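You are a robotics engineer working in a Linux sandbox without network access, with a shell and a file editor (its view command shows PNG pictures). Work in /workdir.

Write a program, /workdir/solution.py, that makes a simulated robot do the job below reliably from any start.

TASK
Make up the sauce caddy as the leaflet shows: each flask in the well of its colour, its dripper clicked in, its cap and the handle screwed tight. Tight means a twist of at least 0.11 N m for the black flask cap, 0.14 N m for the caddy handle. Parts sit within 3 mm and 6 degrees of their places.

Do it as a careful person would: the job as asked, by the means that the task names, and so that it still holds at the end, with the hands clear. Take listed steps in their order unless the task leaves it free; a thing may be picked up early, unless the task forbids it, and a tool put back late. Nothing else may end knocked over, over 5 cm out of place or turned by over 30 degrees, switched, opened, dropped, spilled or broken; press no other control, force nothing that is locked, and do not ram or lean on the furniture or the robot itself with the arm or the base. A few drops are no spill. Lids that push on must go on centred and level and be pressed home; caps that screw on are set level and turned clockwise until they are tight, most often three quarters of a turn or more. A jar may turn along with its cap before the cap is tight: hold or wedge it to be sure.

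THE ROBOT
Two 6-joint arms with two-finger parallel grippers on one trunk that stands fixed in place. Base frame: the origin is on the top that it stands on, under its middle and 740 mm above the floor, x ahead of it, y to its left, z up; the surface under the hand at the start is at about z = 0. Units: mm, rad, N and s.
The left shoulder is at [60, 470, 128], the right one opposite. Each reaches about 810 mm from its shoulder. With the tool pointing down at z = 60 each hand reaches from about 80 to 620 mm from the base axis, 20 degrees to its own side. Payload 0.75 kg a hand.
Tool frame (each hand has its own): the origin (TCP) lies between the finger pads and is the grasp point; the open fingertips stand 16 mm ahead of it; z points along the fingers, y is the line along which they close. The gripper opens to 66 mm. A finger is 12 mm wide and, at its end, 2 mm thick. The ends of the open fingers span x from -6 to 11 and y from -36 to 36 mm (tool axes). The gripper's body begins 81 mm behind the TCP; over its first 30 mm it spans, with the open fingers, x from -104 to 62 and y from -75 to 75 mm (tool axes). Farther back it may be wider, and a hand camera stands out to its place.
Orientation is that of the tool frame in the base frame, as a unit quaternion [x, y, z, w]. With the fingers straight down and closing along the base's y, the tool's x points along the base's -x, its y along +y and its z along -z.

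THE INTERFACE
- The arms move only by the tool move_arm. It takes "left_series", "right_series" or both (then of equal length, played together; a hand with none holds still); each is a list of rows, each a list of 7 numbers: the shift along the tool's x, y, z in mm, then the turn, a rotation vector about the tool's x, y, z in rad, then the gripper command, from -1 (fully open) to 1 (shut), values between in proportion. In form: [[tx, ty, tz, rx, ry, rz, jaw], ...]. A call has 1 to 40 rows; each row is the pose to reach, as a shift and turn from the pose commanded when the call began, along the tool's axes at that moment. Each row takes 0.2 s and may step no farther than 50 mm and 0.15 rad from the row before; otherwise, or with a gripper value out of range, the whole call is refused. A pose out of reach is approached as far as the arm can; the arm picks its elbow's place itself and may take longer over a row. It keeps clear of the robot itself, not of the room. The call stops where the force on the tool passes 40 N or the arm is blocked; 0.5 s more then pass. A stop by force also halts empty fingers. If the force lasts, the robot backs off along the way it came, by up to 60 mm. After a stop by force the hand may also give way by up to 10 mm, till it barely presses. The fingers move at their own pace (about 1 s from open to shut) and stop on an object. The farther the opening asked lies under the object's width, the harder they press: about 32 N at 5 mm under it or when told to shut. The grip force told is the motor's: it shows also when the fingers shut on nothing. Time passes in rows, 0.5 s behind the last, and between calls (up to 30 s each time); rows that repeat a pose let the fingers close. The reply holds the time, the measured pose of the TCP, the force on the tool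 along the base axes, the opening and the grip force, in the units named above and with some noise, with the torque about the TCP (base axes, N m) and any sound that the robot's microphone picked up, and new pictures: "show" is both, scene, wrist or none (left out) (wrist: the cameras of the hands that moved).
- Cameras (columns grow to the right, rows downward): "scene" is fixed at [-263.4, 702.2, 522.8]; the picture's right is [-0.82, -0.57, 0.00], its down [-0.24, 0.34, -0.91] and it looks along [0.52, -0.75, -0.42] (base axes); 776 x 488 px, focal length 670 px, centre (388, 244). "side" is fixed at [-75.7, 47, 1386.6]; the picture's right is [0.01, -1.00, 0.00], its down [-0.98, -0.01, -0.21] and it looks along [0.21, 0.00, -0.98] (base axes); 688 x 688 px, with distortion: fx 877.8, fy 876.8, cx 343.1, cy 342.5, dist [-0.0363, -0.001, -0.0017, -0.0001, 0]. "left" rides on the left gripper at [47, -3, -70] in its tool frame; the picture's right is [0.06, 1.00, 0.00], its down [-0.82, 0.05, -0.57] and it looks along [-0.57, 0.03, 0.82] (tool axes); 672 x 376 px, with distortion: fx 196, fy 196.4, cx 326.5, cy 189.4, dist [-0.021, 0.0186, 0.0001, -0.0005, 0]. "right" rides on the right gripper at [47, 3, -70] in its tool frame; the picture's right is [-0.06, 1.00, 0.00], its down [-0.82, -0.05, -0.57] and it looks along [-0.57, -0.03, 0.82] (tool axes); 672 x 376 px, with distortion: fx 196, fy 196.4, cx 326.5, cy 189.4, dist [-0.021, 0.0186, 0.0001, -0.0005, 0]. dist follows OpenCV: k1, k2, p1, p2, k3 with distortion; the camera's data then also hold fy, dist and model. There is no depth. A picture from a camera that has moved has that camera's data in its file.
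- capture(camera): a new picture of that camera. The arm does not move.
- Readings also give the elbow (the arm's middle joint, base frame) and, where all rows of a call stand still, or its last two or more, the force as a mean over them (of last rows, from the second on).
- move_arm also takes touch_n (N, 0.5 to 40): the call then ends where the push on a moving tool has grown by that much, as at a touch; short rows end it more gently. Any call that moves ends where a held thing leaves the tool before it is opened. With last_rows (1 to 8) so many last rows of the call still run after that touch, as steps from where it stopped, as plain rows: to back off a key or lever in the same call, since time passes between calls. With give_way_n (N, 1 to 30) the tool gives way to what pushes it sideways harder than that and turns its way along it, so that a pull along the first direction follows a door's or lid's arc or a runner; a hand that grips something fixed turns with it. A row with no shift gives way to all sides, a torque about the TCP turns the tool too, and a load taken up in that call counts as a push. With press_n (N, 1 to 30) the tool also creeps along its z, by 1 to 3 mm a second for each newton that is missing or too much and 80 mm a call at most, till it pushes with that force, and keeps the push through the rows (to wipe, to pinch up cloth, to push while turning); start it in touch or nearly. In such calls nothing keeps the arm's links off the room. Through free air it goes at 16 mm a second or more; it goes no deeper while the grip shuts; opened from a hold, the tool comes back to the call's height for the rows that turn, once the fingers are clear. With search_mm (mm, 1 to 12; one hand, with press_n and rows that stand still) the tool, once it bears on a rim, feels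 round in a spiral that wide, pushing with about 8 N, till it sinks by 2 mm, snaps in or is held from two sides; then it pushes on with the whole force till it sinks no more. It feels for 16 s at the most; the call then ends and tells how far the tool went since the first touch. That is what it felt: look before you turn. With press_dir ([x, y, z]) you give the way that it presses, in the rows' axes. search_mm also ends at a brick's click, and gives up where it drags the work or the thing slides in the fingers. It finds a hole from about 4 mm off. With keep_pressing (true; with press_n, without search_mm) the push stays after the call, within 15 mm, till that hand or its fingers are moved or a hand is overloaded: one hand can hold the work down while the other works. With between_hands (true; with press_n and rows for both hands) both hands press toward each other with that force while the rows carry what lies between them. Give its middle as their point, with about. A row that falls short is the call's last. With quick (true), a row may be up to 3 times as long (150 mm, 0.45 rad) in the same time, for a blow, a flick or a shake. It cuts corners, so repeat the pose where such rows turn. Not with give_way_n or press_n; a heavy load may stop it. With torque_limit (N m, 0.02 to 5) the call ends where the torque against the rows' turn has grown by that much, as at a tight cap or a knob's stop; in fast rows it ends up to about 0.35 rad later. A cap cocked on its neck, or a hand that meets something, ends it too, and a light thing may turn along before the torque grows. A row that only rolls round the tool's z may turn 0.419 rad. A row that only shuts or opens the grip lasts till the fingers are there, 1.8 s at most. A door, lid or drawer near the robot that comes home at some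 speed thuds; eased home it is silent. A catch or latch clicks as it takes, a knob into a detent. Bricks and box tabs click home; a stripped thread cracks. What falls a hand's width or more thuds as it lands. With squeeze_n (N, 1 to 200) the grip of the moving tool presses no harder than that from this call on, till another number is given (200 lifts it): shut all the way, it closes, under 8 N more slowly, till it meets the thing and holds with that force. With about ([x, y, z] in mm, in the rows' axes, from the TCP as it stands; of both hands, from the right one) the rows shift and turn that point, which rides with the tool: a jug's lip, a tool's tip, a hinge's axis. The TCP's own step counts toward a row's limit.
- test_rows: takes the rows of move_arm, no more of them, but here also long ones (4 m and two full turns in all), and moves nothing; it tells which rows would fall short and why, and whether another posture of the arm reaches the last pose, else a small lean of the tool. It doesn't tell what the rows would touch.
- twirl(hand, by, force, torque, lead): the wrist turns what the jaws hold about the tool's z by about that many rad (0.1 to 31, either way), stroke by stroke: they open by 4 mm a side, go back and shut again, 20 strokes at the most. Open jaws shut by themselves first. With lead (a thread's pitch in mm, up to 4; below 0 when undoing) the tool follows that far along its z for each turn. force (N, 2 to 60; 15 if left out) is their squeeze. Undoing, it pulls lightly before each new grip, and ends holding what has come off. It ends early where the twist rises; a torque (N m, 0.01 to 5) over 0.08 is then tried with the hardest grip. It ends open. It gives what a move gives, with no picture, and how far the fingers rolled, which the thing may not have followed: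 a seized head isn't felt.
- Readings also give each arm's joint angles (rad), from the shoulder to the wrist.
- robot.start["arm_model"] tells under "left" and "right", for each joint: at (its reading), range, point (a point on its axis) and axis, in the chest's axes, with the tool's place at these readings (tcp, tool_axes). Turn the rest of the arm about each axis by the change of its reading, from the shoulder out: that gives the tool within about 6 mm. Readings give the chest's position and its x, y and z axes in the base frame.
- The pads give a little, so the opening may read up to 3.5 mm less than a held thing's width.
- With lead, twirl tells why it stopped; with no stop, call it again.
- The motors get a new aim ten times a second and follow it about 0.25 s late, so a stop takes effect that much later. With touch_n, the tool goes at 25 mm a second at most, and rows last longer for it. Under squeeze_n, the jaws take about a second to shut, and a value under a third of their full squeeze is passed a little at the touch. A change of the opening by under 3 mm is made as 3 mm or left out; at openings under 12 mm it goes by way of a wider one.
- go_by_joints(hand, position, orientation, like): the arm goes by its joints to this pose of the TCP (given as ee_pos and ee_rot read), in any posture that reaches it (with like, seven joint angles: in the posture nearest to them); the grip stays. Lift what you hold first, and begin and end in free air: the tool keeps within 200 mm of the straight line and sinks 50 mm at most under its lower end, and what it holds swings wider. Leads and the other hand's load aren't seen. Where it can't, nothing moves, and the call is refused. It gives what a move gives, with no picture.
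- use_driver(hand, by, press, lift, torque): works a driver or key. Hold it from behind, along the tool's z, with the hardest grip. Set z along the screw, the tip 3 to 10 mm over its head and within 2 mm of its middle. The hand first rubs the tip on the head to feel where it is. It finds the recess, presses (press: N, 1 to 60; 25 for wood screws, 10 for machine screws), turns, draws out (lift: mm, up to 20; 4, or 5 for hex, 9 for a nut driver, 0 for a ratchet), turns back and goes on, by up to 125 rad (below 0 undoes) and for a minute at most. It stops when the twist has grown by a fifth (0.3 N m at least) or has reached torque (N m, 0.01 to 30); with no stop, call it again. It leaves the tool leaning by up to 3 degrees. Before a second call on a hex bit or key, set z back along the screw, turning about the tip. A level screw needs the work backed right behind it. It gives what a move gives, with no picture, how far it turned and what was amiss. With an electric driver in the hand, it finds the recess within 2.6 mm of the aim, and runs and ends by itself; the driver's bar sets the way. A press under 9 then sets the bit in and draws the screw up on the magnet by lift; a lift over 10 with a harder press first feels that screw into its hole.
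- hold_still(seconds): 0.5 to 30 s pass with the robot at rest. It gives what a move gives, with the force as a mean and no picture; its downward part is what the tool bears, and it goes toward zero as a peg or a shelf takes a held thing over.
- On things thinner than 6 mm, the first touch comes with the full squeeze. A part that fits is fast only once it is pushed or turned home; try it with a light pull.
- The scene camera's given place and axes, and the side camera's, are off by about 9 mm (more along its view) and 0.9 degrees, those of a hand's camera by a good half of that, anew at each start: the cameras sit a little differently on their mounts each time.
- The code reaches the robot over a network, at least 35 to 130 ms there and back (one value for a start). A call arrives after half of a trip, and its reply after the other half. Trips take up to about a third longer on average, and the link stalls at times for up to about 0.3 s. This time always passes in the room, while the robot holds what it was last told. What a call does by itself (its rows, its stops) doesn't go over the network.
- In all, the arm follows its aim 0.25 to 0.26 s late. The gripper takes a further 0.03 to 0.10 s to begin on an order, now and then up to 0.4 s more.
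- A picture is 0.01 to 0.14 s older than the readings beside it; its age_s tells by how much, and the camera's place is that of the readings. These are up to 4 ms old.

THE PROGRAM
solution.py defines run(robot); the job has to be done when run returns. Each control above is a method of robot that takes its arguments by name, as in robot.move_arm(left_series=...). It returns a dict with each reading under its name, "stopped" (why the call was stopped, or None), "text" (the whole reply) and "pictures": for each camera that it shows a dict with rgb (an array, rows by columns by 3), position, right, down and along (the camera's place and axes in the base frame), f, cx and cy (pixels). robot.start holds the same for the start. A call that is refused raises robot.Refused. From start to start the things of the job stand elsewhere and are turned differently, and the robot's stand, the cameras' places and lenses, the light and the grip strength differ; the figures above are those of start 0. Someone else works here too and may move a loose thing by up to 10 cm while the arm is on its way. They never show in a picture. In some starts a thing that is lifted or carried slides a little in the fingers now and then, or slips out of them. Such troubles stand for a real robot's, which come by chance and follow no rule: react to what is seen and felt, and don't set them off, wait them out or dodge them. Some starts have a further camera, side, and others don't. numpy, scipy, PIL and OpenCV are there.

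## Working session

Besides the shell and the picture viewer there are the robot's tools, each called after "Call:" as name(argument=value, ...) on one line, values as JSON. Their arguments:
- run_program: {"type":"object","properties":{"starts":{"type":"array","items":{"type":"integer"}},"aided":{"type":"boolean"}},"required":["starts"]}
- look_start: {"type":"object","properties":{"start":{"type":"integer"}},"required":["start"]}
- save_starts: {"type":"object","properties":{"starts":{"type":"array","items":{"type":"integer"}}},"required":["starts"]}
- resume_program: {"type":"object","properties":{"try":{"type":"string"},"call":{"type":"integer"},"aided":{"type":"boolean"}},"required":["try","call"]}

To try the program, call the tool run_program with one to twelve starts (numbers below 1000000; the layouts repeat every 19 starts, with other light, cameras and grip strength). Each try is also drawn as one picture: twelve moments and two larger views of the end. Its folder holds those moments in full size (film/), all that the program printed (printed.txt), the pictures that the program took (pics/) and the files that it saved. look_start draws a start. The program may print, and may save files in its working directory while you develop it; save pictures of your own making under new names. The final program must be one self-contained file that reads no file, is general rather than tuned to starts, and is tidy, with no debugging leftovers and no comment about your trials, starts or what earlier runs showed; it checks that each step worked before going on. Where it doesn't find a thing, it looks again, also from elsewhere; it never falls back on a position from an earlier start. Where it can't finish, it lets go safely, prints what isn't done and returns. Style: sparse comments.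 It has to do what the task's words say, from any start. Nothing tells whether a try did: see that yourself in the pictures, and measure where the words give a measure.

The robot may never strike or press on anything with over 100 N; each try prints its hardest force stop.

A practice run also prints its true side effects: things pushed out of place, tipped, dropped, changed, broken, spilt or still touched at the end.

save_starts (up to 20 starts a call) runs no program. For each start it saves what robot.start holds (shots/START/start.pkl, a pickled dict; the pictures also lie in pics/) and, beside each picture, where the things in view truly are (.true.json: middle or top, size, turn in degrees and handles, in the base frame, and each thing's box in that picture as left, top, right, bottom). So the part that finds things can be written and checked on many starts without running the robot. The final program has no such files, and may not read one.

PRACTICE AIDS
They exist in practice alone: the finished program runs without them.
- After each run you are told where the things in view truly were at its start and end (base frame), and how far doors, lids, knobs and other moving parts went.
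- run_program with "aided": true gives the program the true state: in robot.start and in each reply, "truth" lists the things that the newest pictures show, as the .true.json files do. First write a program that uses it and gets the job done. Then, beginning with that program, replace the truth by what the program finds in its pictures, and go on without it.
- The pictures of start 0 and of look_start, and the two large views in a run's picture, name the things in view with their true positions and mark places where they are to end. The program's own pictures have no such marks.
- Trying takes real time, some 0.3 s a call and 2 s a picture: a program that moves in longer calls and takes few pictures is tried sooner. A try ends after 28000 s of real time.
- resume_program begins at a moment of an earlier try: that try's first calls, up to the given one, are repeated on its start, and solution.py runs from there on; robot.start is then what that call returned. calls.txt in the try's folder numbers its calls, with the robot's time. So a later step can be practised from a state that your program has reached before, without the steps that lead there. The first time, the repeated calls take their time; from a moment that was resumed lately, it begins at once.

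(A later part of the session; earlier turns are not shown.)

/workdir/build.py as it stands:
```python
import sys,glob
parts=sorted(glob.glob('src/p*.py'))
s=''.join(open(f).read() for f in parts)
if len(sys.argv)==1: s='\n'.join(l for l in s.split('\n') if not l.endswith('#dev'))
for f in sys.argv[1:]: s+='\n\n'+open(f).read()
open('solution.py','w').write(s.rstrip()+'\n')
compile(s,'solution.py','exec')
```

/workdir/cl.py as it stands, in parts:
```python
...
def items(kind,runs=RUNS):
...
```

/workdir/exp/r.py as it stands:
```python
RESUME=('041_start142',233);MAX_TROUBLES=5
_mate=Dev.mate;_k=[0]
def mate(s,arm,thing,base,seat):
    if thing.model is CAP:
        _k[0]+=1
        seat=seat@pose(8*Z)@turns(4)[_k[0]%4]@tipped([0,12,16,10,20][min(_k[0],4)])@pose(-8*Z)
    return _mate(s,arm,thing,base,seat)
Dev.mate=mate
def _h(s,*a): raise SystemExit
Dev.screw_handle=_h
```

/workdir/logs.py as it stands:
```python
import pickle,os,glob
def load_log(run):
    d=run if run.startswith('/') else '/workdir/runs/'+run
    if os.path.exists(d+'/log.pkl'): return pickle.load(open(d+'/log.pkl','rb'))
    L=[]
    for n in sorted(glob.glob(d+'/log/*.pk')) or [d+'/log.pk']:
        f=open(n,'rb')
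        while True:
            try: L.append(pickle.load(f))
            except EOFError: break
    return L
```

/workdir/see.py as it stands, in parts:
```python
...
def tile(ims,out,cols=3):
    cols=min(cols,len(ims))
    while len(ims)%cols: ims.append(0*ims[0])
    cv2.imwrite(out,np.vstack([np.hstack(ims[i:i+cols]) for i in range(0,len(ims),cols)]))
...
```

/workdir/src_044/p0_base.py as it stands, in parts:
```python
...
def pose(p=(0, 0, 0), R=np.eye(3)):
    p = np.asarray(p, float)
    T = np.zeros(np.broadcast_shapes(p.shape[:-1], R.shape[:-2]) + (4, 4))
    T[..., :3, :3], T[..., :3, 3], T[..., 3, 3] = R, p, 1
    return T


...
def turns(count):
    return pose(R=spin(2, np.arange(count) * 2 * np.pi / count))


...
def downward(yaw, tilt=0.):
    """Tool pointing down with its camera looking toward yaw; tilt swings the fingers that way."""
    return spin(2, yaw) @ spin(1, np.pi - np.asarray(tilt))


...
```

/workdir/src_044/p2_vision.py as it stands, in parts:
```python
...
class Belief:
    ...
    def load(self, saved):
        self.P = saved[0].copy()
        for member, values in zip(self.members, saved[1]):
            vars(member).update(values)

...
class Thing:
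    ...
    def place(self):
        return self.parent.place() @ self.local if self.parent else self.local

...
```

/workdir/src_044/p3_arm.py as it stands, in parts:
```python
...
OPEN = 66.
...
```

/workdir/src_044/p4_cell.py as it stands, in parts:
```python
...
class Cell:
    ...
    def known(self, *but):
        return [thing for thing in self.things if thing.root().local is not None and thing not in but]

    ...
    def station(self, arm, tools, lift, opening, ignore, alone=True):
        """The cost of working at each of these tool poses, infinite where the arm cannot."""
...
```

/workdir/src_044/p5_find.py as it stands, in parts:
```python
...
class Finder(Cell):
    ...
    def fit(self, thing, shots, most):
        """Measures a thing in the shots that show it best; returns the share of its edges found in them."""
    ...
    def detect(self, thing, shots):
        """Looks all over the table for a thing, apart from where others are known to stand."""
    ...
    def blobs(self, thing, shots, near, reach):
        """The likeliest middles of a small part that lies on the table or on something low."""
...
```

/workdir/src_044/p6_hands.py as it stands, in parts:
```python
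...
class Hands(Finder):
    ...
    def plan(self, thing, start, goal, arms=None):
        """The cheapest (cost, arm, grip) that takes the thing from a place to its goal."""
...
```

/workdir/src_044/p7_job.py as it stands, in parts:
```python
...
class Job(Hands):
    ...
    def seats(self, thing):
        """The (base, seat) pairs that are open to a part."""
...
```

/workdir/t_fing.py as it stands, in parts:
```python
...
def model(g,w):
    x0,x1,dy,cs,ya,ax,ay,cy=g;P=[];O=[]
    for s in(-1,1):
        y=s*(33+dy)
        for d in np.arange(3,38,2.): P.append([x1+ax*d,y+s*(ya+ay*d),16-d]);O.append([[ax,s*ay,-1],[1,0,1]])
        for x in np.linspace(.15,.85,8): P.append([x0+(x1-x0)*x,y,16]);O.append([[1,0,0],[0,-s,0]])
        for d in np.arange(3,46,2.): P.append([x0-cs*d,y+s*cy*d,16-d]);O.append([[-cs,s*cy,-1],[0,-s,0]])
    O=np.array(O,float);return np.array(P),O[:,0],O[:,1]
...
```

```bash
cd /workdir && cat src/p2*.py && sed -n 1,200p src/p3*.py
```

```text
# ---------------------------------------------------------------- seeing

def sample(image, pixels):
    flat = pixels.reshape(-1, 2).astype(np.float32)
    padded = np.vstack([flat, np.zeros((1024 - len(flat) % 1024, 2), np.float32)]).reshape(-1, 1024, 2)
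    values = cv2.remap(image, padded, None, cv2.INTER_LINEAR, borderMode=cv2.BORDER_REPLICATE)
    return values.reshape(-1, *image.shape[2:])[:len(flat)].reshape(pixels.shape[:-1] + image.shape[2:])


class Shot:
    """A hand camera's picture, scaled so that the table top is about (1, 1, 1)."""

    def __init__(self, arm, picture):
        self.arm, self.rgb, self.opening = arm, picture['rgb'], arm.opening
        self.focal = np.array([picture['f'], picture.get('fy', picture['f'])])
        self.centre = np.array([picture['cx'], picture['cy']])
        self.lens = picture.get('dist', np.zeros(5))
        self.q = inverse(inv(arm.stand) @ camera_pose(picture) @ inv(arm.mount))
        self.blurs = {}
        self.cover()

    def image(self, blur=0):
        if blur not in self.blurs:
            image = (self.rgb / self.arm.table_colour).astype(np.float32)
            self.blurs[blur] = cv2.GaussianBlur(image, (0, 0), blur) if blur else image
        return self.blurs[blur]

    def view(self):
        return inv(self.arm.place(self.q) @ self.arm.eye())

    def pixels(self, points):
        depth = np.maximum(points[..., 2], 1e-3)
        x, y = np.clip(points[..., 0] / depth, -4, 4), np.clip(points[..., 1] / depth, -4, 4)
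        k1, k2, p1, p2, k3 = self.lens
        r = x * x + y * y
        gain = 1 + r * (k1 + r * (k2 + r * k3))
        return np.stack([x * gain + 2 * p1 * x * y + p2 * (r + 2 * x * x),
                         y * gain + p1 * (r + 2 * y * y) + 2 * p2 * x * y], -1) * self.focal + self.centre

    def cover(self):
        """Masks the picture's border and the fingers."""
        mask = np.zeros(self.rgb.shape[:2], np.uint8)
        for side in (-1, 1):
            y = side * self.opening / 2
            corners = [(-15.14, y + side * 3.5, -30), (-0.56, y, 16), (9.38, y, 16), (9.38, y + side * 1.4, 16),
                       (17.4, y + side * 16.6, -22)]
            u = self.pixels(apply(inv(self.arm.eye()), corners))
            below = u[0] + 3 * (u[0] - u[1])
            outline = np.vstack([below, u, u[-1] + (side * 700, -25), below + (side * 900, 0)])
            cv2.fillPoly(mask, [np.round(outline).astype(np.int32)], 1)
        mask[[0, -1]] = mask[:, [0, -1]] = 1
        self.free = cv2.distanceTransform(1 - mask, cv2.DIST_L2, 3)

    def shows(self, points, margin=3):
        return (points[..., 2] > 15) & (sample(self.free, self.pixels(points)) > margin)


def camera_pose(picture):
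    axes = np.array([picture['right'], picture['down'], picture['along']], float).T
    return pose(picture['position'], Rotation.from_matrix(axes).as_matrix())


def hidden(points, blockers, depth=0.):
    """Which points, in camera axes, lie behind one of the (pose, model) blockers."""
    rays, lengths = unit(points), norm(points, axis=1)
    result = np.zeros(len(points), bool)
    for place, model in blockers:
        middle = apply(place, model.middle)
        near = (norm(np.cross(rays, middle), axis=1) < model.size) & (lengths > rays @ middle - model.size) & ~result
        if near.any():
            far = np.minimum(lengths[near], rays[near] @ middle + model.size)
            along = np.maximum(far[:, None] - np.r_[1.5, 3, np.arange(5, 2 * model.size, min(model.size / 18, 4))], 0)
            inside = distance(model.solids, apply(inv(place), rays[near, None] * along[..., None])) < -depth
            result[near] = inside.any(1)
    return result


class Edges:
    """The edge points of a model that a shot should show when the model is at this place."""

    def __init__(self, shot, model, place, blockers):
        rows = model.edges(inv(place)[:3, 3])
        u = shot.pixels(apply(place, rows[:, :3]))
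        along = shot.pixels(apply(place, rows[:, :3] + FINE * rows[:, 3:6])) - u
        walked = np.cumsum(np.minimum(norm(along, axis=1), model.spacing)) // model.spacing
        keep = np.diff(walked, prepend=0) > 0
        seen = apply(place, rows[keep, :3])
        shown = shot.shows(seen) if model.solids else (u[keep] > 3).all(1)
        shown[shown] = ~hidden(seen[shown], blockers)
        shown[shown] = ~hidden(seen[shown], [(place, model)], 0.7)
        outer = shown & (rows[keep, 12] == SILHOUETTE)
        shown[outer] = ~hidden(seen[outer] + unit(seen[outer]) * model.size, [(place, model)], 0.1)
        keep[keep] = shown
        rows, self.u, self.along = rows[keep], u[keep], unit(along[keep])
        self.points, self.weights, self.thin = rows[:, :3], rows[:, 9:12], rows[:, 12] == THIN
        motion = np.stack([shot.pixels(apply(place, self.points + .01 * d)) - self.u for d in (X, Y, Z)], 1) / .01
        normal = self.along[:, ::-1] * (-1, 1)
        self.normal = normal * np.sign(np.einsum('ni,nij,nj->n', rows[:, 6:9], motion, normal))[:, None]
        slope = np.einsum('nij,nj->ni', motion, self.normal)
        self.jacobian = np.hstack([slope, np.cross(self.points, slope)])
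        self.scatter = rows[:, 13] * np.hypot(1, 0.5 * norm(slope, axis=1))

    def contrast(self, shot, places, scale):
        """How well the picture fits each of many nearby places, at a coarse scale."""
        pick = np.flatnonzero(~self.thin)
        pick = pick[::1 + len(pick) // 70]
        image = shot.image(scale / 2)
        u, reach = shot.pixels(apply(places, self.points[pick])), scale * self.normal[pick]
        step = ((sample(image, u + reach) - sample(image, u - reach)) * self.weights[pick]).sum(-1)
        return np.tanh(step / 0.3).mean(-1)

    def search(self, shot, reach):
        """Offset in pixels to the best edge along each normal, whether there is one, and whether all is dark there."""
        s = np.arange(-reach - 2.5, reach + 2.6, .5)
        line = self.u[:, None] + self.normal[:, None] * s[:, None]
        profile = sum(sample(shot.image(), line + self.along[:, None] * a) for a in (-1, 0, 1)) / 3
        f = (profile * self.weights[:, None]).sum(-1)
        response = np.where(self.thin[:, None], f[:, 4:-4] - (f[:, :-8] + f[:, 8:]) / 2,
                            (f[:, 6:-2] + f[:, 5:-3] - f[:, 3:-5] - f[:, 2:-6]) / 2)
        a, b, c, s = response[:, :-2], response[:, 1:-1], response[:, 2:], s[5:-5]
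        strength = np.where((b >= a) & (b >= c) & (b > 0.03), np.sqrt(abs(b)), 0) * np.exp(-.5 * (s / reach) ** 2)
        best = np.arange(len(f)), strength.argmax(1)
        a, b, c = a[best], b[best], c[best]
        offset = s[best[1]] + np.clip(.25 * (a - c) / np.minimum(a - 2 * b + c, -1e-6), -.5, .5)
        return offset, strength[best] > 0, profile.mean(-1).max(1) < .45


class Match:
    """Fits a model to a shot, from a place in camera axes with the given covariance."""

    def __init__(self, shot, model, place, covariance, blockers):
        self.step, self.share, self.count, self.surprise = np.zeros(6), 0., 0, 0.
        edges = Edges(shot, model, place, blockers)
        if len(edges.u) < 10:
            return
        covariance = covariance + np.diag([.15] * 3 + [.001] * 3) ** 2
        spread = np.sqrt(((edges.jacobian @ covariance) * edges.jacobian).sum(1).mean())
        if spread > 1.2 and not edges.thin.all():
            self.step = self.roam(shot, edges, place, covariance, spread)
        for reach in (5, 3, 2, 2) if spread > 0.7 else (3, 2):
            edges = Edges(shot, model, place @ nudge(self.step), blockers)
            self.count = len(edges.u)
            if self.count < 10:
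                return
            offset, found, murky = edges.search(shot, reach)
            fits = self.solve(edges, offset, found, covariance, reach)
        self.share = fits.sum() / np.where(murky & ~fits, .3, 1).sum()
        self.surprise = self.step @ np.linalg.solve(covariance, self.step)

    @staticmethod
    def roam(shot, edges, place, covariance, spread):
        random, root = np.random.default_rng(0), np.linalg.cholesky(covariance)
        best, width = np.zeros((1, 6)), 1.5
        while True:
            count = int(np.clip(300 * spread * width, 400, 3000))
            parents = best[random.integers(len(best), size=count)]
            draws = np.vstack([best, parents + width * random.normal(size=(count, 6))])
            steps = draws @ root.T
            scale = float(np.clip(round(spread * width / 4), 2, 6))
            score = edges.contrast(shot, place @ pose(steps[:, :3], rot(steps[:, 3:])), scale)
            best = draws[np.argsort(0.003 * (draws ** 2).sum(1) - score)[:12]]
            width *= 0.35
            if spread * width < 0.8:
                return root @ best[0]

    def solve(self, edges, offset, found, covariance, reach):
        # A common inward or outward bias of each kind of edge is estimated along and dropped.
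        _, kind = np.unique(edges.weights @ (1, 3, 7) + edges.thin, return_inverse=True)
        J = np.hstack([edges.jacobian, np.eye(kind.max() + 1)[kind]])
        prior = np.diag(np.r_[np.ones(6), np.bincount(kind) / np.bincount(kind, edges.scatter)]) ** 2
        prior[:6, :6] = inv(covariance)
        target, residual = offset + edges.jacobian @ self.step, offset
        noise = edges.scatter ** 2 * max(1, len(J) / 40)
        for limit in np.geomspace(2. * reach, .4 * reach, 6):
            weight = found * np.clip(1 - (residual / np.maximum(limit, 3.3 * edges.scatter)) ** 2, 0, 1) ** 2 / noise
            normal = J.T @ (J * weight[:, None]) + prior
            solution = np.linalg.solve(normal, J.T @ (weight * target))
            residual = target - J @ solution
        self.step, total = solution[:6], inv(inv(normal)[:6, :6])
        self.information, self.pull = total - prior[:6, :6], total @ self.step
        return found & (abs(residual) < np.minimum(2.3 * edges.scatter, 1.3))


class Belief:
    """The joint covariance of all arms and things."""

    def __init__(self):
        self.P, self.members = np.zeros((0, 0)), []

    def enrol(self, member, sigma):
        member.slot = slice(len(self.P), len(self.P) + len(sigma))
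        self.P = np.pad(self.P, (0, len(sigma)))
        self.P[member.slot, member.slot] = np.diag(sigma) ** 2
        self.members.append(member)

    def save(self):
        return self.P.copy(), [dict(vars(member)) for member in self.members]

    def load(self, saved):
        self.P = saved[0].copy()
        for member, values in zip(self.members, saved[1]):
            vars(member).update(values)

    def fade(self, slot, keep, covariance):
        self.P[slot] *= keep
        self.P[:, slot] *= keep
        self.P[slot, slot] += covariance

    def fuse(self, H, information, pull):
        floor = np.diag([.08] * 3 + [.0008] * 3) ** 2
        gain = self.P @ H.T @ inv(np.eye(6) + information @ (H @ self.P @ H.T + floor))
        change = gain @ pull
        self.P -= gain @ information @ H @ self.P
        self.P = (self.P + self.P.T) / 2
        for member in self.members:
            member.correct(change[member.slot])


def level(shift, turn, tip=0.0005, rise=0.05):
    return np.array([shift, shift, rise, tip, tip, turn])


class Thing:
    """A part, placed on the table (no parent), in a hand or on another part."""

    def __init__(self, belief, name, model):
        self.belief, self.name, self.model = belief, name, model
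        self.parent, self.local, self.share, self.count, self.play = None, None, 0., 0, []
        belief.enrol(self, np.zeros(6))

    def put(self, local, sigma, parent=None, play=()):
        """Places the thing; play lists the larger moves that it may yet make on its parent."""
        self.parent, self.local, self.play = parent, local, play
        self.belief.fade(self.slot, 0, 0)
        self.loosen(sigma)

    def held(self):
        return isinstance(self.parent, Arm)

    def covariance(self, sigma):
        """A held thing turns about the grasp point, any other about its own origin."""
        axes = inv(twists(self.local if self.held() else pose(R=self.local[:3, :3])))
        return axes @ np.diag(sigma) ** 2 @ axes.T

    def loosen(self, sigma):
        """Allows for a move of about sigma, in the parent's axes."""
        self.belief.fade(self.slot, 1, self.covariance(sigma))

    def hand_to(self, parent):
        """Lets the thing ride on another parent, keeping all that is known of its place."""
        place, P = self.place(), self.belief.P
        rows = inv(twists(place)) @ (self.jacobian() - (parent.jacobian() if parent else 0))
        P[self.slot] = rows @ P
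        P[:, self.slot] = P @ rows.T
        self.parent, self.local = parent, inv(parent.place()) @ place if parent else place

    def correct(self, change):
        if self.local is not None:
            self.local = self.local @ nudge(change)

    def place(self):
        return self.parent.place() @ self.local if self.parent else self.local

    def jacobian(self):
        J = self.parent.jacobian() if self.parent else np.zeros((6, len(self.belief.P)))
        J[:, self.slot] = twists(self.place())
        return J

    def root(self):
        return self.parent.root() if isinstance(self.parent, Thing) else self

    def rides_on(self, other):
        return self is other or self.parent is other or isinstance(self.parent, Thing) and self.parent.rides_on(other)


# ---------------------------------------------------------------- the arms

OFFSET, DRIFT, SAG, STAND, STRETCH, MOUNT = np.s_[0:6, 6:12, 12:18, 18:24, 24:26, 26:32]
DRIFT_SIGMA = np.array([.001, .001, .001, .002, .002, .002])
ARM_SIGMA = np.r_[.012, .012, .012, .04, .015, .04, DRIFT_SIGMA, 0, .0012, .0012, .003, .003, 0,
                  [1.5] * 3, [.006] * 3, 1.5, 1.5, [5.5] * 3, [.007] * 3]
DROOP = 0.0027
FRICTION = np.array([.0045, .010, .007, .002, .003, .005])
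GIVE = np.array([.0037, .0037, .0037, .018, .018, .018])
OPEN = 66.


class Arm:
    """Joint values are always as the robot reads them; poses are true ones."""

    def __init__(self, robot, belief, name):
        self.robot, self.belief, self.name = robot, belief, name
        self.side = 1 if name == 'left' else -1
        self.stand = pose((60, 470 * self.side, 128))
        self.error = np.zeros(len(ARM_SIGMA))
        belief.enrol(self, ARM_SIGMA)
        self.mount = inv(self.read_pose(robot.start)) @ camera_pose(robot.start['pictures'][name])
        self.table_colour = np.array([150., 140., 110.])
        self.jaw, self.load, self.gripped, self.slack, self.doubt = -1., 0., 0., np.zeros(6), 100.
        self.parked = False
        self.read(robot.start)
        self.aimed = self.q_seen = self.q

    def read_pose(self, reply):
        return pose(reply[self.name + '_ee_pos'], Rotation.from_quat(reply[self.name + '_ee_rot']).as_matrix())

    def read(self, reply):
        self.reply, self.opening = reply, reply[self.name + '_width']
        self.q = inverse(inv(self.stand) @ self.read_pose(reply))
        return reply

    def force(self):
        return np.array(self.reply[self.name + '_force'])

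    def twist(self):
        return self.reply[self.name + '_torque'][2]

    def slipped(self):
        return self.gripped and (abs(self.opening - self.gripped) > 3 or 'left the tool' in self.reply['text'])

    def correct(self, change):
        self.error = self.error + change

    def bend(self, q):
        return self.error[OFFSET] + self.error[DRIFT] + self.error[SAG] * gravity(q, self.load)

    def base(self):
        return self.stand @ nudge(self.error[STAND])

    def place(self, q=None):
        q = self.q if q is None else q
        return self.base() @ forward(q + self.bend(q), self.error[STRETCH])[0]

    def solve(self, T):
        q = inverse(inv(self.base()) @ T, self.error[STRETCH], LEAST_FOLD)
        return q - self.bend(q)

    def reaches(self, T):
        q = self.solve(T)
        near = norm((self.place(q) - T)[..., :3, 3], axis=-1) < 1
        return near & (q > LOW).all(-1) & (q < HIGH).all(-1)

    def eye(self):
        return self.mount @ nudge(self.error[MOUNT])

    def jacobian(self, camera=False):
        base = self.base()
        T, axes, points = forward(self.q + self.bend(self.q), self.error[STRETCH])
        axes, points = axes @ base[:3, :3].T, apply(base, points)
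        joints = np.vstack([np.cross(points, axes).T, axes.T])
        links = np.vstack([unit(points[2:4] - points[1:3]).T, np.zeros((3, 2))])
        J = np.zeros((6, len(self.belief.P)))
        J[:, self.slot] = np.hstack([joints, joints, joints * gravity(self.q, self.load), twists(base), links,
                                     twists(base @ T @ self.eye()) * camera])
        return J

    def stand_as_in(self, shot):
        """The part of the arm's error that changes with posture fades with the way gone."""
        keep = np.exp(-norm(shot.q - self.q_seen) / 0.6)
        self.q = self.q_seen = shot.q
        self.error[DRIFT] *= keep
        slot = slice(self.slot.start + DRIFT.start, self.slot.start + DRIFT.stop)
        self.belief.fade(slot, keep, (1 - keep ** 2) * np.diag(DRIFT_SIGMA) ** 2)

    def shoot(self):
        return Shot(self, self.robot.capture(camera=self.name)['pictures'][self.name])

    def aim(self, q, slack):
        """The pose to command so that the soft joints come to rest at q."""
        q = q - DROOP * gravity(q, self.load) + FRICTION * slack
        q[..., 2] = np.maximum(q[..., 2], BEND + .03)
        return forward(q)[0]

    def send(self, steps, **options):
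        rows = [[*map(float, T[:3, 3]), *map(float, rotvec(T[:3, :3])), float(self.jaw)] for T in steps]
        return self.read(self.robot.move_arm(**{self.name + '_series': rows}, **options))

    def follow(self, path, touching=False, onset=.001, **options):
        """Runs through joint values, one row each; only a move in touch may stop early, and returns why.

        A joint's aim leads by its friction once it has gone by the onset. Each move comes to rest
        with some scatter, so where the aim puts the arm is averaged over the last moves in free air.
        """
        path, start = list(path), self.aimed
        while path:
            aims = [self.aim(self.aimed, self.slack)]
            while path and len(aims) <= 40:
                slack = np.clip(self.slack + (path[0] - self.aimed) / onset, -1, 1)
                aim = self.aim(path[0], slack)
                step = inv(aims[-1]) @ aim
                size = max(norm(step[:3, 3]) / 48, norm(rotvec(step[:3, :3])) / .145)
                if size > 1:
                    path.insert(0, self.aimed + (path[0] - self.aimed) / np.ceil(size))
                else:
                    self.aimed, self.slack = path.pop(0), slack
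                    aims.append(aim)
            stopped = self.send(inv(aims[0]) @ aims[1:], **options)['stopped']
            if stopped:
                self.aimed, self.doubt = self.q, 100.
            if self.slipped():
                raise Trouble('something has slipped out of the %s hand' % self.name)
            if stopped and not touching:
                raise Trouble('the %s arm was %s' % (self.name, stopped))
            if stopped:
                return stopped
        self.doubt += .1 + (norm(self.aimed - start) / .12) ** 2
        if not touching:
            self.doubt /= 1 + self.doubt
            self.aimed = self.aimed + self.doubt * (self.q - self.aimed)

    def pace(self, stations, speed, turning=.1):
        """Cuts a dense joint path into rows of at most speed mm, easing in and out, and coming to rest."""
        T = forward(stations)[0]
        turn = rotvec(T[:-1, :3, :3].swapaxes(1, 2) @ T[1:, :3, :3])
        cost = np.max([norm(np.diff(T[:, :3, 3], axis=0), axis=1) / speed, norm(turn, axis=1) / turning,
                       abs(np.diff(stations, axis=0)).max(1) / 0.14], 0)
        gone = np.r_[0, np.cumsum(cost + 1e-9)]
        ramp = np.ones(int(np.ceil(gone[-1])))
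        ramp = np.r_[.35, ramp, .35, .12, 0] if gone[-1] > 1 else np.r_[ramp, 0, 0]
        marks = np.cumsum(ramp) / ramp.sum() * gone[-1]
        return np.stack([np.interp(marks, gone, stations[:, j]) for j in range(6)], 1)

    def joint_line(self, *ends):
        return np.vstack([np.linspace(a, b, 2 + int(abs(b - a).max() / .03)) for a, b in zip(ends, ends[1:])])

    def tool_line(self, start, goal):
        share = np.linspace(0, 1, 3 + int(norm(goal[:3, 3] - start[:3, 3]) / 6))[:, None]
        turn = rotvec(start[:3, :3].T @ goal[:3, :3])
        return self.solve(pose(start[:3, 3] + share * (goal[:3, 3] - start[:3, 3]), start[:3, :3] @ rot(share * turn)))

    def upward(self, start, tip, height):
        """Joint values that lift a point of the tool straight up, leaning the tool where the arm is too short."""
        foot, shoulder = apply(start, tip), self.base()[:3, 3]
        tilts = rot(np.linspace(0, .8, 161)[:, None] * unit(np.cross(foot - shoulder, Z)))
        heights = np.linspace(0, height, 3 + int(height / 6))
        lifted = pose(foot + heights[:, None, None] * Z, tilts) @ pose(-foot) @ start
        span = norm(apply(lifted, (0, 0, -HAND)) - shoulder, axis=-1)
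        longest = max(span[0, 0], (UPPER + FORE + self.error[STRETCH].sum()) * np.cos(LEAST_FOLD / 2))
        return self.solve(lifted[np.arange(len(span)), np.maximum(span, longest).argmin(1)])

    def slide(self, goal, speed=25, **options):
        return self.follow(self.pace(self.tool_line(self.place(), goal), speed), **options)

    def rise(self, height):
        self.follow(self.pace(self.upward(self.place(), 16 * Z, height), 18))

    def settle(self, goal, tip=(0, 0, 0), tolerance=1., upright=2.):
        """Comes down to the goal anew until a point of the tool is within tolerance sideways and upright in height."""
        for _ in range(6):
            miss = apply(goal, tip) - apply(self.place(), tip)
            self.log('miss', self.name, miss, self.doubt)  #dev
            if norm(miss[:2]) < tolerance and abs(miss[2]) < upright:
                return
            top = pose(7 * Z) @ goal
            self.follow([*self.pace(self.tool_line(self.place(), top), 10), *self.pace(self.tool_line(top, goal), 4)])

    def push(self, q, tip, force):
        """Aims beyond q so that the springy joints push with this force at a point of the tool."""
        T, axes, points = forward(q)
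        beyond = q + GIVE * (np.cross(axes, apply(T, tip) - points) @ force) / 1000
        return self.follow(self.pace(self.joint_line(self.aimed, beyond), 5), touching=True)

    def grip(self, opening, **options):
        self.jaw, self.gripped, self.load = float(np.clip(1 - 2 * opening / OPEN, -1, 1)), 0., 0.
        self.send([np.eye(4)], **options)
```

```bash
cd /workdir && echo "MAX_TROUBLES=2" > exp/r.py && python build.py exp/full.py exp/r.py && cat see.py | head -60; ls *.py; cat exp/off*.py 2>/dev/null | head -40
```

```text
import sys,cv2,numpy as np
from logs import load_log
def tile(ims,out,cols=3):
    cols=min(cols,len(ims))
    while len(ims)%cols: ims.append(0*ims[0])
    cv2.imwrite(out,np.vstack([np.hstack(ims[i:i+cols]) for i in range(0,len(ims),cols)]))
if __name__=='__main__':
    a=sys.argv[1:];crop=(150,0,520,376);s=1.2;cols=3
    if a[0].startswith('c='): v=list(map(float,a.pop(0)[2:].split(',')));crop=list(map(int,v[:4]));s=v[4];cols=int(v[5]) if len(v)>5 else 3
    ims=[]
    for x in a:
        if '_' in x: L=load_log(x);continue
        c=int(x)
        while L[c][0]!='capture': c-=1
        im=list(L[c][2]['pictures'].values())[0]['rgb'][crop[1]:crop[3],crop[0]:crop[2],::-1];im=cv2.resize(im,None,fx=s,fy=s,interpolation=cv2.INTER_CUBIC);cv2.putText(im,str(c),(5,20),0,.7,(0,255,255),2);ims.append(im)
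    tile(ims,'/tmp/m.png',cols)
body.py
build.py
calls.py
capb.py
capp.py
capt.py
ckc.py
cl.py
cmds.py
ds.py
ed1.py
ed2.py
explib.py
fr.py
kin.py
lint.py
logs.py
mont.py
mv.py
ov.py
plot.py
pv.py
rck.py
replay.py
see.py
solution.py
st.py
sub.py
t_84.py
t_cap.py
t_close.py
t_cmp.py
t_cmp0.py
t_core.py
t_dims.py
t_drip.py
t_find.py
t_fing.py
t_fing2.py
t_fit.py
t_fit2.py
t_geo.py
t_geo2.py
t_kin.py
t_plan.py
t_play.py
t_rect.py
t_rel.py
t_search.py
t_sh.py
t_steps.py
t_stiff.py
t_tip.py
t_track.py
t_watch.py
t_x.py
tmp.py
tools_list.py
tools_mont.py
tr.py
vis0.py
```

Call:
run_program(starts=[2023])

```text
start 2023: the program ran to its end; ended at 1607 s after 855 calls; force stops 0; side effects: none; picture: runs/045_start2023/film.png
truly, at the start (base frame, mm): sauce caddy middle [413.0, 64.0, 20.0], turned -111.0 degrees; red sauce flask middle [452.0, 288.0, 62.0], turned 180.0 degrees; yellow sauce flask middle [344.0, 231.0, 62.0], turned 144.0 degrees; green sauce flask middle [227.0, 147.0, 62.0], turned 101.0 degrees; brown sauce flask middle [257.0, 376.0, 62.0], turned -64.0 degrees; white dripper middle [370.0, -71.0, 34.0], turned -90.0 degrees; black flask cap middle [219.0, -273.0, 16.0], turned 37.0 degrees; white dripper middle [370.0, -113.0, 34.0], turned -90.0 degrees; black flask cap middle [507.0, -109.0, 16.0], turned 3.0 degrees; white dripper middle [370.0, -155.0, 34.0], turned -90.0 degrees; black flask cap middle [495.0, -292.0, 16.0], turned -17.0 degrees; white dripper middle [370.0, -197.0, 34.0], turned -90.0 degrees; black flask cap middle [501.0, -223.0, 16.0], turned -140.0 degrees; caddy handle middle [238.0, -331.0, 10.0], turned -73.0 degrees; dripper holder middle [370.0, -155.0, 15.0], turned -90.0 degrees;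 leaflet middle [666.0, 162.0, 133.0], turned -86.0 degrees
truly, at the end (base frame, mm): sauce caddy middle [413.0, 64.0, 20.0], turned -112.0 degrees; red sauce flask middle [461.0, 85.0, 70.0], turned 156.0 degrees; yellow sauce flask middle [434.0, 16.0, 70.0], turned 156.0 degrees; green sauce flask middle [392.0, 112.0, 70.0], turned 156.0 degrees; brown sauce flask middle [365.0, 44.0, 70.0], turned -24.0 degrees; white dripper middle [461.0, 85.0, 136.0], turned -116.0 degrees; black flask cap middle [461.0, 85.0, 135.0], turned 178.0 degrees; white dripper middle [392.0, 112.0, 136.0], turned -85.0 degrees; black flask cap middle [434.0, 16.0, 135.0], turned 26.0 degrees; white dripper middle [434.0, 16.0, 136.0], turned -54.0 degrees; black flask cap middle [365.0, 44.0, 135.0], turned 20.0 degrees; white dripper middle [365.0, 44.0, 136.0], turned -84.0 degrees; black flask cap middle [392.0, 112.0, 135.0], turned -16.0 degrees; caddy handle middle [413.0, 64.0, 115.0], turned -141.0 degrees; dripper holder middle [368.0, -156.0, 15.0], turned -91.0 degrees
missing []
cpu 54 calls 855
```

```bash
cd /workdir && ls runs/044_start2023/pics | sed -n 250,330p | tr '\n' ' '; echo; awk 'NR>=470 && NR<=640' runs/044_start2023/calls.txt | cut -c1-90 | awk 'NR%4==0'; grep -n "OK\|fetch" runs/045_start2023/say.txt | cut -c1-120; cat t_search.py; cat rck.py
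```

```text
1203_right.png 1205_right.json 1205_right.png 1207_right.json 1207_right.png 120_left.json 120_left.png 1210_right.json 1210_right.png 1211_right.json 1211_right.png 1215_left.json 1215_left.png 1217_left.json 1217_left.png 1219_left.json 1219_left.png 1221_left.json 1221_left.png 1223_left.json 1223_left.png 1226_right.json 1226_right.png 1228_right.json 1228_right.png 122_left.json 122_left.png 1230_right.json 1230_right.png 1232_right.json 1232_right.png 1234_right.json 1234_right.png 1237_right.json 1237_right.png 1239_right.json 1239_right.png 1241_right.json 1241_right.png 1243_right.json 1243_right.png 1247_right.json 1247_right.png 1249_right.json 1249_right.png 124_left.json 124_left.png 1251_right.json 1251_right.png 1253_right.json 1253_right.png 1257_left.json 1257_left.png 1259_left.json 1259_left.png 1261_left.json 1261_left.png 1263_left.json 1263_left.png 1265_left.json 1265_left.png 1267_left.json 1267_left.png 1269_left.json 1269_left.png 1272_right.json 1272_right.png 1274_right.json 1274_right.png 1276_right.json 1276_right.png 1278_right.json 1278_right.png 1280_right.json 1280_right.png 1282_right.json 1282_right.png 1284_right.json 1284_right.png 1287_right.json 1287_right.png 
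473 859.1 s move_arm
477 863.9 s move_arm
481 869.6 s move_arm
485 877.6 s capture
489 882.4 s capture
493 888.1 s capture
497 899.4 s move_arm
501 908.7 s move_arm
505 928.0 s move_arm
509 937.3 s move_arm
513 953.7 s move_arm
517 960.3 s capture
521 967.5 s capture
525 976.2 s capture
529 986.5 s move_arm
533 993.5 s move_arm
537 1000.2 s move_arm
541 1007.2 s move_arm
545 1018.2 s capture
549 1027.5 s capture
553 1048.3 s move_arm
557 1055.9 s capture
561 1065.2 s capture
565 1079.5 s capture
569 1088.4 s capture
573 1093.2 s capture
577 1098.9 s capture
581 1109.2 s move_arm
585 1113.8 s move_arm
589 1119.3 s move_arm
593 1128.8 s capture
597 1138.0 s capture
601 1156.5 s capture
605 1165.7 s capture
609 1185.3 s move_arm
613 1193.7 s move_arm
617 1200.4 s capture
621 1207.4 s capture
625 1216.0 s capture
629 1226.4 s move_arm
633 1233.4 s move_arm
637 1240.0 s move_arm
26:30 56s OK survey
27:30 56s fetch yellow flask caddy 3.117 ('left', np.float64(20.0))
53:58 111s OK place_flask
54:58 111s fetch brown flask caddy 0.825 ('left', np.float64(10.000000000000028))
85:90 162s OK place_flask
86:90 162s fetch red flask caddy 0.584 ('left', np.float64(10.000000000000028))
112:117 204s OK place_flask
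113:117 204s fetch green flask caddy 0.486 ('left', np.float64(10.000000000000028))
137:141 239s OK place_flask
138:141 239s fetch dripper yellow flask 16.511 ('right', np.float64(30.0))
172:177 304s OK click_dripper
173:177 304s fetch dripper green flask 16.038 ('left', np.float64(30.0))
196:204 348s OK click_dripper
197:204 348s fetch dripper red flask 14.574 ('left', np.float64(20.0))
227:238 404s OK click_dripper
228:238 404s fetch dripper brown flask 12.979 ('right', np.float64(20.0))
250:268 451s OK click_dripper
251:268 451s fetch cap red flask 15.38 ('right', np.float64(40.0))
346:387 681s OK screw_cap
347:387 681s fetch cap green flask 13.267 ('right', np.float64(40.0))
417:472 849s OK screw_cap
418:472 849s fetch cap yellow flask 9.079 ('right', np.float64(30.0))
515:589 1071s OK screw_cap
516:589 1071s fetch cap brown flask 7.333 ('right', np.float64(20.0))
579:668 1227s OK screw_cap
732:854 1603s OK screw_handle
733:855 1607s OK withdraw
734:855 1607s OK withdraw
from cl import *
import time
np.set_printoptions(precision=1,suppress=True,linewidth=200)
for g,c,truth,shots in surveys():
    globals().update({k:g[k] for k in 'pose spin level lean apply turns evidence TABLE Z HUES Sign patch norm'.split()})
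    for th,nm in ((c.caps[0],'black'),(c.drippers[0],'white')):
        T=np.array([t['centre'] for t in truth if nm in t['name']]);t0=time.time()
        print(nm,[(s-T[norm(T-s,axis=1).argmin()]).astype(int).tolist() for s in c.blobs(th,shots[14:],T.mean(0)+(50,-60,0),320)],'%.0fs'%(time.time()-t0))
for kind in ('black','white'):
  for g,c,t,shots in items(kind):
    for d in c.drippers+c.caps: d.parent=d.local=None
    th=(c.drippers if kind=='white' else c.caps)[0];c.fit(c.holder,shots,4);b=c.belief.save()
    spot=np.array(t['centre'])+(-8,4,0.);cls=type(c);m=[]
    c.inspect=lambda s:shots;c.blobs=lambda th,sh,near,reach:[spot] if reach>100 else m.append(cls.blobs(c,th,sh,near,reach)) or m[-1];sh=[];c.say_find=lambda t,p,s:sh.append(s)
    ok=c.search(th,shots,spot);print(kind,t['tilt'],m[0] and m[0][0]-t['centre'],ok and (apply(th.local,th.model.middle)-t['centre'],int(np.degrees(lean(th.local)))),np.sort(sh)[-3:]*100);c.belief.load(b)
"""rck.py: load(run, call) -> Dev restored at a checkpoint, with a fake robot replaying the log"""
import sys,os,pickle
from logs import load_log
def load(run,call,own=False,out='/tmp/rp'):
    g={};exec(open('/workdir/runs/%s/solution.py'%run if own else '/workdir/solution.py').read(),g)
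    np=g['np'];L=load_log(run);os.makedirs(out,exist_ok=True);os.chdir(out)
    class Fake:
        Refused=KeyError
        def __init__(s): s.start=L[0][2] if 'left' in L[0][2].get('pictures',{}) and 'right' in L[0][2]['pictures'] else pickle.load(open('/workdir/shots/0/start.pkl','rb'));s.n=call;s.t=0;s.truth=[];s.stop=1e9
        def __getattr__(s,name):
            def f(**k):
                def jaw(k): return [v[0][6] for n,v in k.items() if n.endswith('_series')]
                if s.n>=s.stop or s.n+1>=len(L): raise SystemExit
                if name=='move_arm' and (L[s.n+1][0]!=name or not np.allclose(jaw(L[s.n+1][1]),jaw(k))):
                    j=s.n+1
                    while L[j][0]==name and not np.allclose(jaw(L[j][1]),jaw(k)): j+=1
                    if L[j][0]!=name:
                        j=s.n
                        while L[j][0]!=name: j-=1
                        return L[j][2]
                    s.n=j;return L[j][2]
                s.n+=1
                while L[s.n][0]!=name:
                    s.n+=1
                s.t=L[s.n][2].get('t',s.t);s.truth=L[s.n][2].get('truth') or s.truth
                return L[s.n][2]
            return f
    c=g['Dev'](Fake());c.dump=lambda:None
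    if call: c.restore('/workdir/runs/%s/ck/%d.ck'%(run,call))
    return g,c,L
def overlay(g,c,s,things=None,crop=(150,0,520,376),k=2):
    import cv2;np=g['np'];inv=g['inv']
    im=cv2.resize(s.rgb[:,:,::-1],None,fx=k,fy=k,interpolation=cv2.INTER_CUBIC);arm=s.arm;view=inv(arm.place(s.q)@arm.eye())
    for t in things or c.known():
        E=g['Edges'](s,t.model,view@t.place(),[(view@o.place(),o.model) for o in c.known(t)])
        for u in E.u: im[tuple(np.clip(np.round(u*k+(k-1)/2).astype(int)[::-1],0,np.array(im.shape[:2])-1))]=(255,255,0)
    return im[crop[1]*k:crop[3]*k,crop[0]*k:crop[2]*k].copy()
def watch(g,c,calls,fn):
    """calls fn(call, shot, things) after each look at these calls"""
    def look(arm,*things):
        keep=[];old=arm.shoot
        arm.shoot=lambda:keep.append(old()) or keep[0]
        out=type(c).look(c,arm,*things);del arm.shoot
        if c.robot.n in calls: fn(c.robot.n,keep[0],things)
        if c.robot.n>=max(calls): raise SystemExit
        return out
    c.look=look
def go(c):
    try: c.work()
    except SystemExit: pass
```

```bash
cd /workdir && cat > tmp.py <<'E'
import glob,json,cv2,numpy as np,sys
from see import tile
F=sorted((int(f.split('/')[-1].split('_')[0]),f) for f in glob.glob('runs/044_start2023/pics/*t.png'))
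lo,hi=map(int,sys.argv[1:3]);ims=[]
for n,f in F:
    if lo<=n<=hi:
        j=json.load(open(f[:-3]+'json'));print(n,f[-9:-4],np.round(j['position']),np.round(j['along'],2))
        im=cv2.imread(f)[0:260];im=cv2.resize(im,None,fx=.6,fy=.6);cv2.putText(im,str(n),(5,20),0,.6,(0,255,255),2);ims.append(im)
tile(ims,'/tmp/m.png',4)
E
python tmp.py 488 585; cat runs/044_start2023/pics/1205_right.json
```

```text
501 _left [396.  61. 210.] [-0.1   0.56 -0.83]
516 _left [376.  66. 236.] [ 0.19  0.54 -0.82]
520 right [ 441. -151.  108.] [ 0.81  0.37 -0.45]
521 right [ 441. -151.  108.] [ 0.81  0.37 -0.45]
525 _left [301. 453. 356.] [ 0.46 -0.36 -0.81]
527 _left [357. 298. 349.] [ 0.55 -0.47 -0.69]
529 _left [260. 145. 353.] [ 0.5  -0.44 -0.75]
531 _left [134. 138. 356.] [ 0.45 -0.4  -0.8 ]
533 _left [137. 298. 358.] [-0.05 -0.6  -0.8 ]
536 right [ 298. -450.  353.] [ 0.43  0.41 -0.8 ]
538 right [ 358. -297.  350.] [ 0.52  0.49 -0.7 ]
540 right [ 264. -148.  356.] [ 0.45  0.44 -0.78]
543 right [ 137. -142.  360.] [ 0.39  0.38 -0.84]
545 right [ 133. -297.  358.] [-0.1   0.59 -0.8 ]
548 right [ 570. -302.  161.] [-0.59  0.13 -0.8 ]
550 right [ 484. -380.  159.] [ 0.06  0.62 -0.78]
552 right [ 408. -291.  164.] [ 0.54 -0.03 -0.84]
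554 right [ 494. -218.  168.] [-0.12 -0.51 -0.85]
558 right [ 586. -304.  129.] [-0.59  0.14 -0.8 ]
561 right [ 498. -379.  124.] [ 0.07  0.62 -0.78]
563 right [ 424. -295.  130.] [ 0.54 -0.04 -0.84]
565 right [ 509. -217.  134.] [-0.12 -0.51 -0.85]
568 _left [222.  85. 358.] [ 0.16 -0.57 -0.8 ]
570 _left [259. 217. 356.] [ 0.06 -0.59 -0.81]
572 _left [303. 194. 356.] [ 0.59  0.04 -0.81]
574 _left [340. 350. 343.] [ 0.76 -0.22 -0.62]
576 _left [261. 388. 358.] [ 0.06 -0.57 -0.82]
578 _left [175. 194. 354.] [ 0.6   0.03 -0.8 ]
580 _left [ 13. 229. 361.] [ 0.58  0.01 -0.82]
584 right [225. -88. 358.] [ 0.1   0.57 -0.81]
{"position": [423.6, -294.3, 129.3], "right": [0.1562, 0.9863, 0.0536], "down": [0.8263, -0.1602, 0.5401], "along": [0.5412, -0.0401, -0.84], "f": 196.0, "cx": 326.5, "cy": 189.4, "fy": 196.4, "dist": [-0.021, 0.0186, 0.0001, -0.0005, 0], "model": "radial", "age_s": 0.036}
```

View /tmp/m.png

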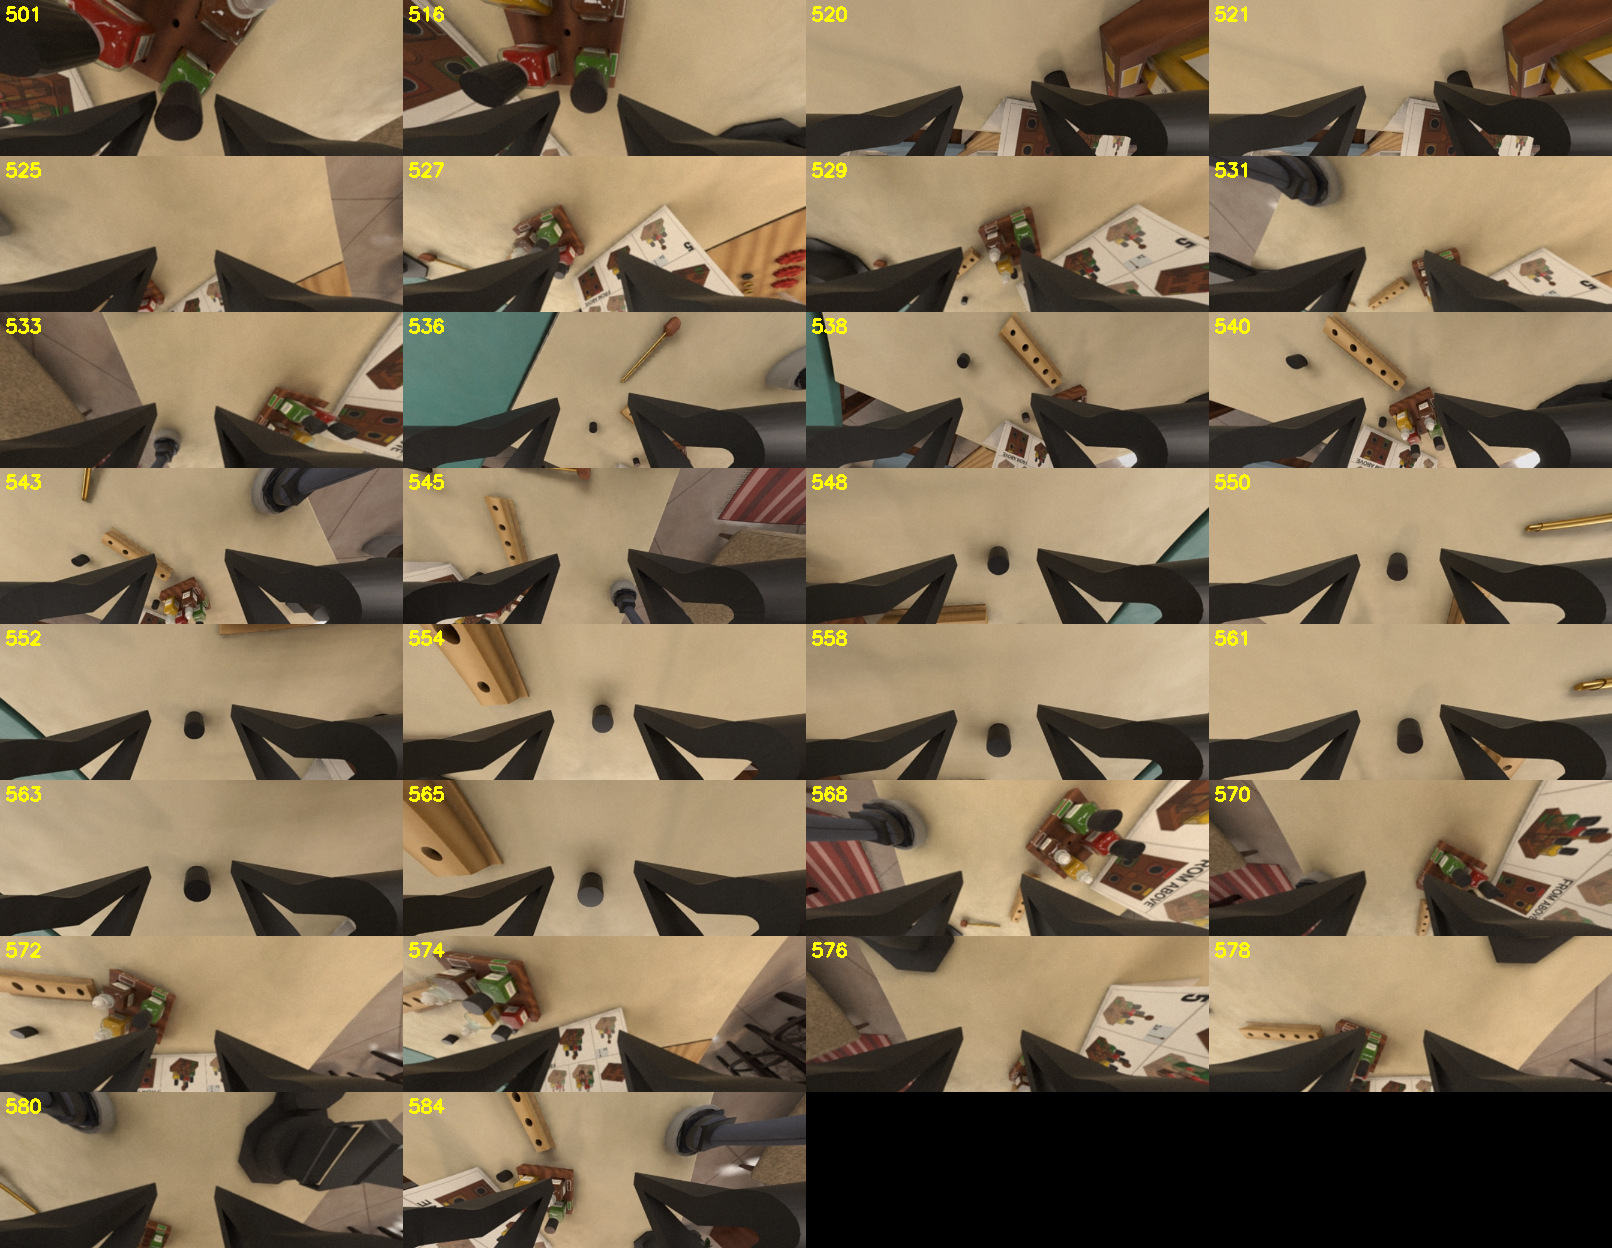

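```bash
cd /workdir && export OMP_NUM_THREADS=1 OPENBLAS_NUM_THREADS=1 && cat > t_23.py <<'E'
import glob,json,cv2,numpy as np,sys
from rck import *
np.set_printoptions(precision=2,suppress=True,linewidth=200)
def state():
    g,c,L=load('045_start2023',472)
    F=sorted((int(f.split('/')[-1].split('_')[0]),f) for f in glob.glob('/workdir/runs/044_start2023/pics/*t.png'))
    def shots(lo,hi,op={'left':44,'right':56}):
        out=[]
        for n,f in F:
            if lo<=n<=hi:
                j=json.load(open(f[:-3]+'json'));j['rgb']=cv2.imread(f)[:,:,::-1].copy();a=c.arms['right' in f];o=a.opening;a.opening=op[a.name];out.append(g['Shot'](a,j));a.opening=o
        return out
    return g,c,shots
if __name__=='__main__':
    g,c,shots=state();globals().update({k:v for k,v in g.items() if k[0]!='_'})
    c.say_find=lambda t,p,s:print('  find',t.name,p[:3,3],round(s,2))
    S=shots(525,545)
    for t in c.known():
        if not t.parent and t.model.outlines: print(t.name,t.place()[:3,3],c.fit(t,S,4))
    cap=min(c.caps,key=lambda t:norm(t.place()[:2,3]-(507,-109)));old=cap.place();cap.parent=cap.local=None
    B=c.blobs(cap,S,old[:3,3],320);print(B)
    spot=np.array([519,-14,16.])
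    for height in (60,110,170):
        tools = pose(spot) @ turns(4) @ pose((-35, 0, height), downward(0))
        print(height,[c.station(a,tools,20,OPEN,()) for a in c.arms])
    print(c.detect(cap,S),cap.local)
    for base,seat in c.seats(cap): print(base.name,c.plan(cap,cap.place(),base.place()@seat)[:2])
    print(c.leaflet.place())
E
python t_23.py
```

```text
caddy [409.16  61.77  -0.1 ] 0.8390352220315177
holder [ 367.   -156.45   -0.07] 0.8786144871765915
cap [ 505.15 -110.74   -0.  ] 0.0
cap [ 492.79 -294.13   -0.  ] 0.9285714285714286
handle [ 323.78 -328.27    3.88] 0.6835139238688769
[array([ 488.37, -294.34,   33.94]), array([520.75, -15.11,  19.16]), array([ 502.15, -295.8 ,    0.6 ]), array([593.52,  55.77,  39.47])]
60 [array([inf, inf, inf, inf]), array([inf, inf, inf, inf])]
110 [array([inf, inf, inf, inf]), array([inf, inf, inf, inf])]
170 [array([inf, inf, inf, inf]), array([inf, inf, inf, inf])]
  find cap [521. -18.   0.] 0.91
True [[  1.     0.    -0.   517.13]
 [  0.     1.     0.   -15.51]
 [  0.    -0.     1.     0.  ]
 [  0.     0.     0.     1.  ]]
yellow flask (np.float64(12.85721931706087), <Arm object at 0x7f50ef2e8550>)
brown flask (np.float64(12.87368969744634), <Arm object at 0x7f50ef2e8550>)
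[[  0.09   0.89   0.45 572.  ]
 [ -1.     0.08   0.04 153.  ]
 [  0.    -0.45   0.89   0.  ]
 [  0.     0.     0.     1.  ]]
```

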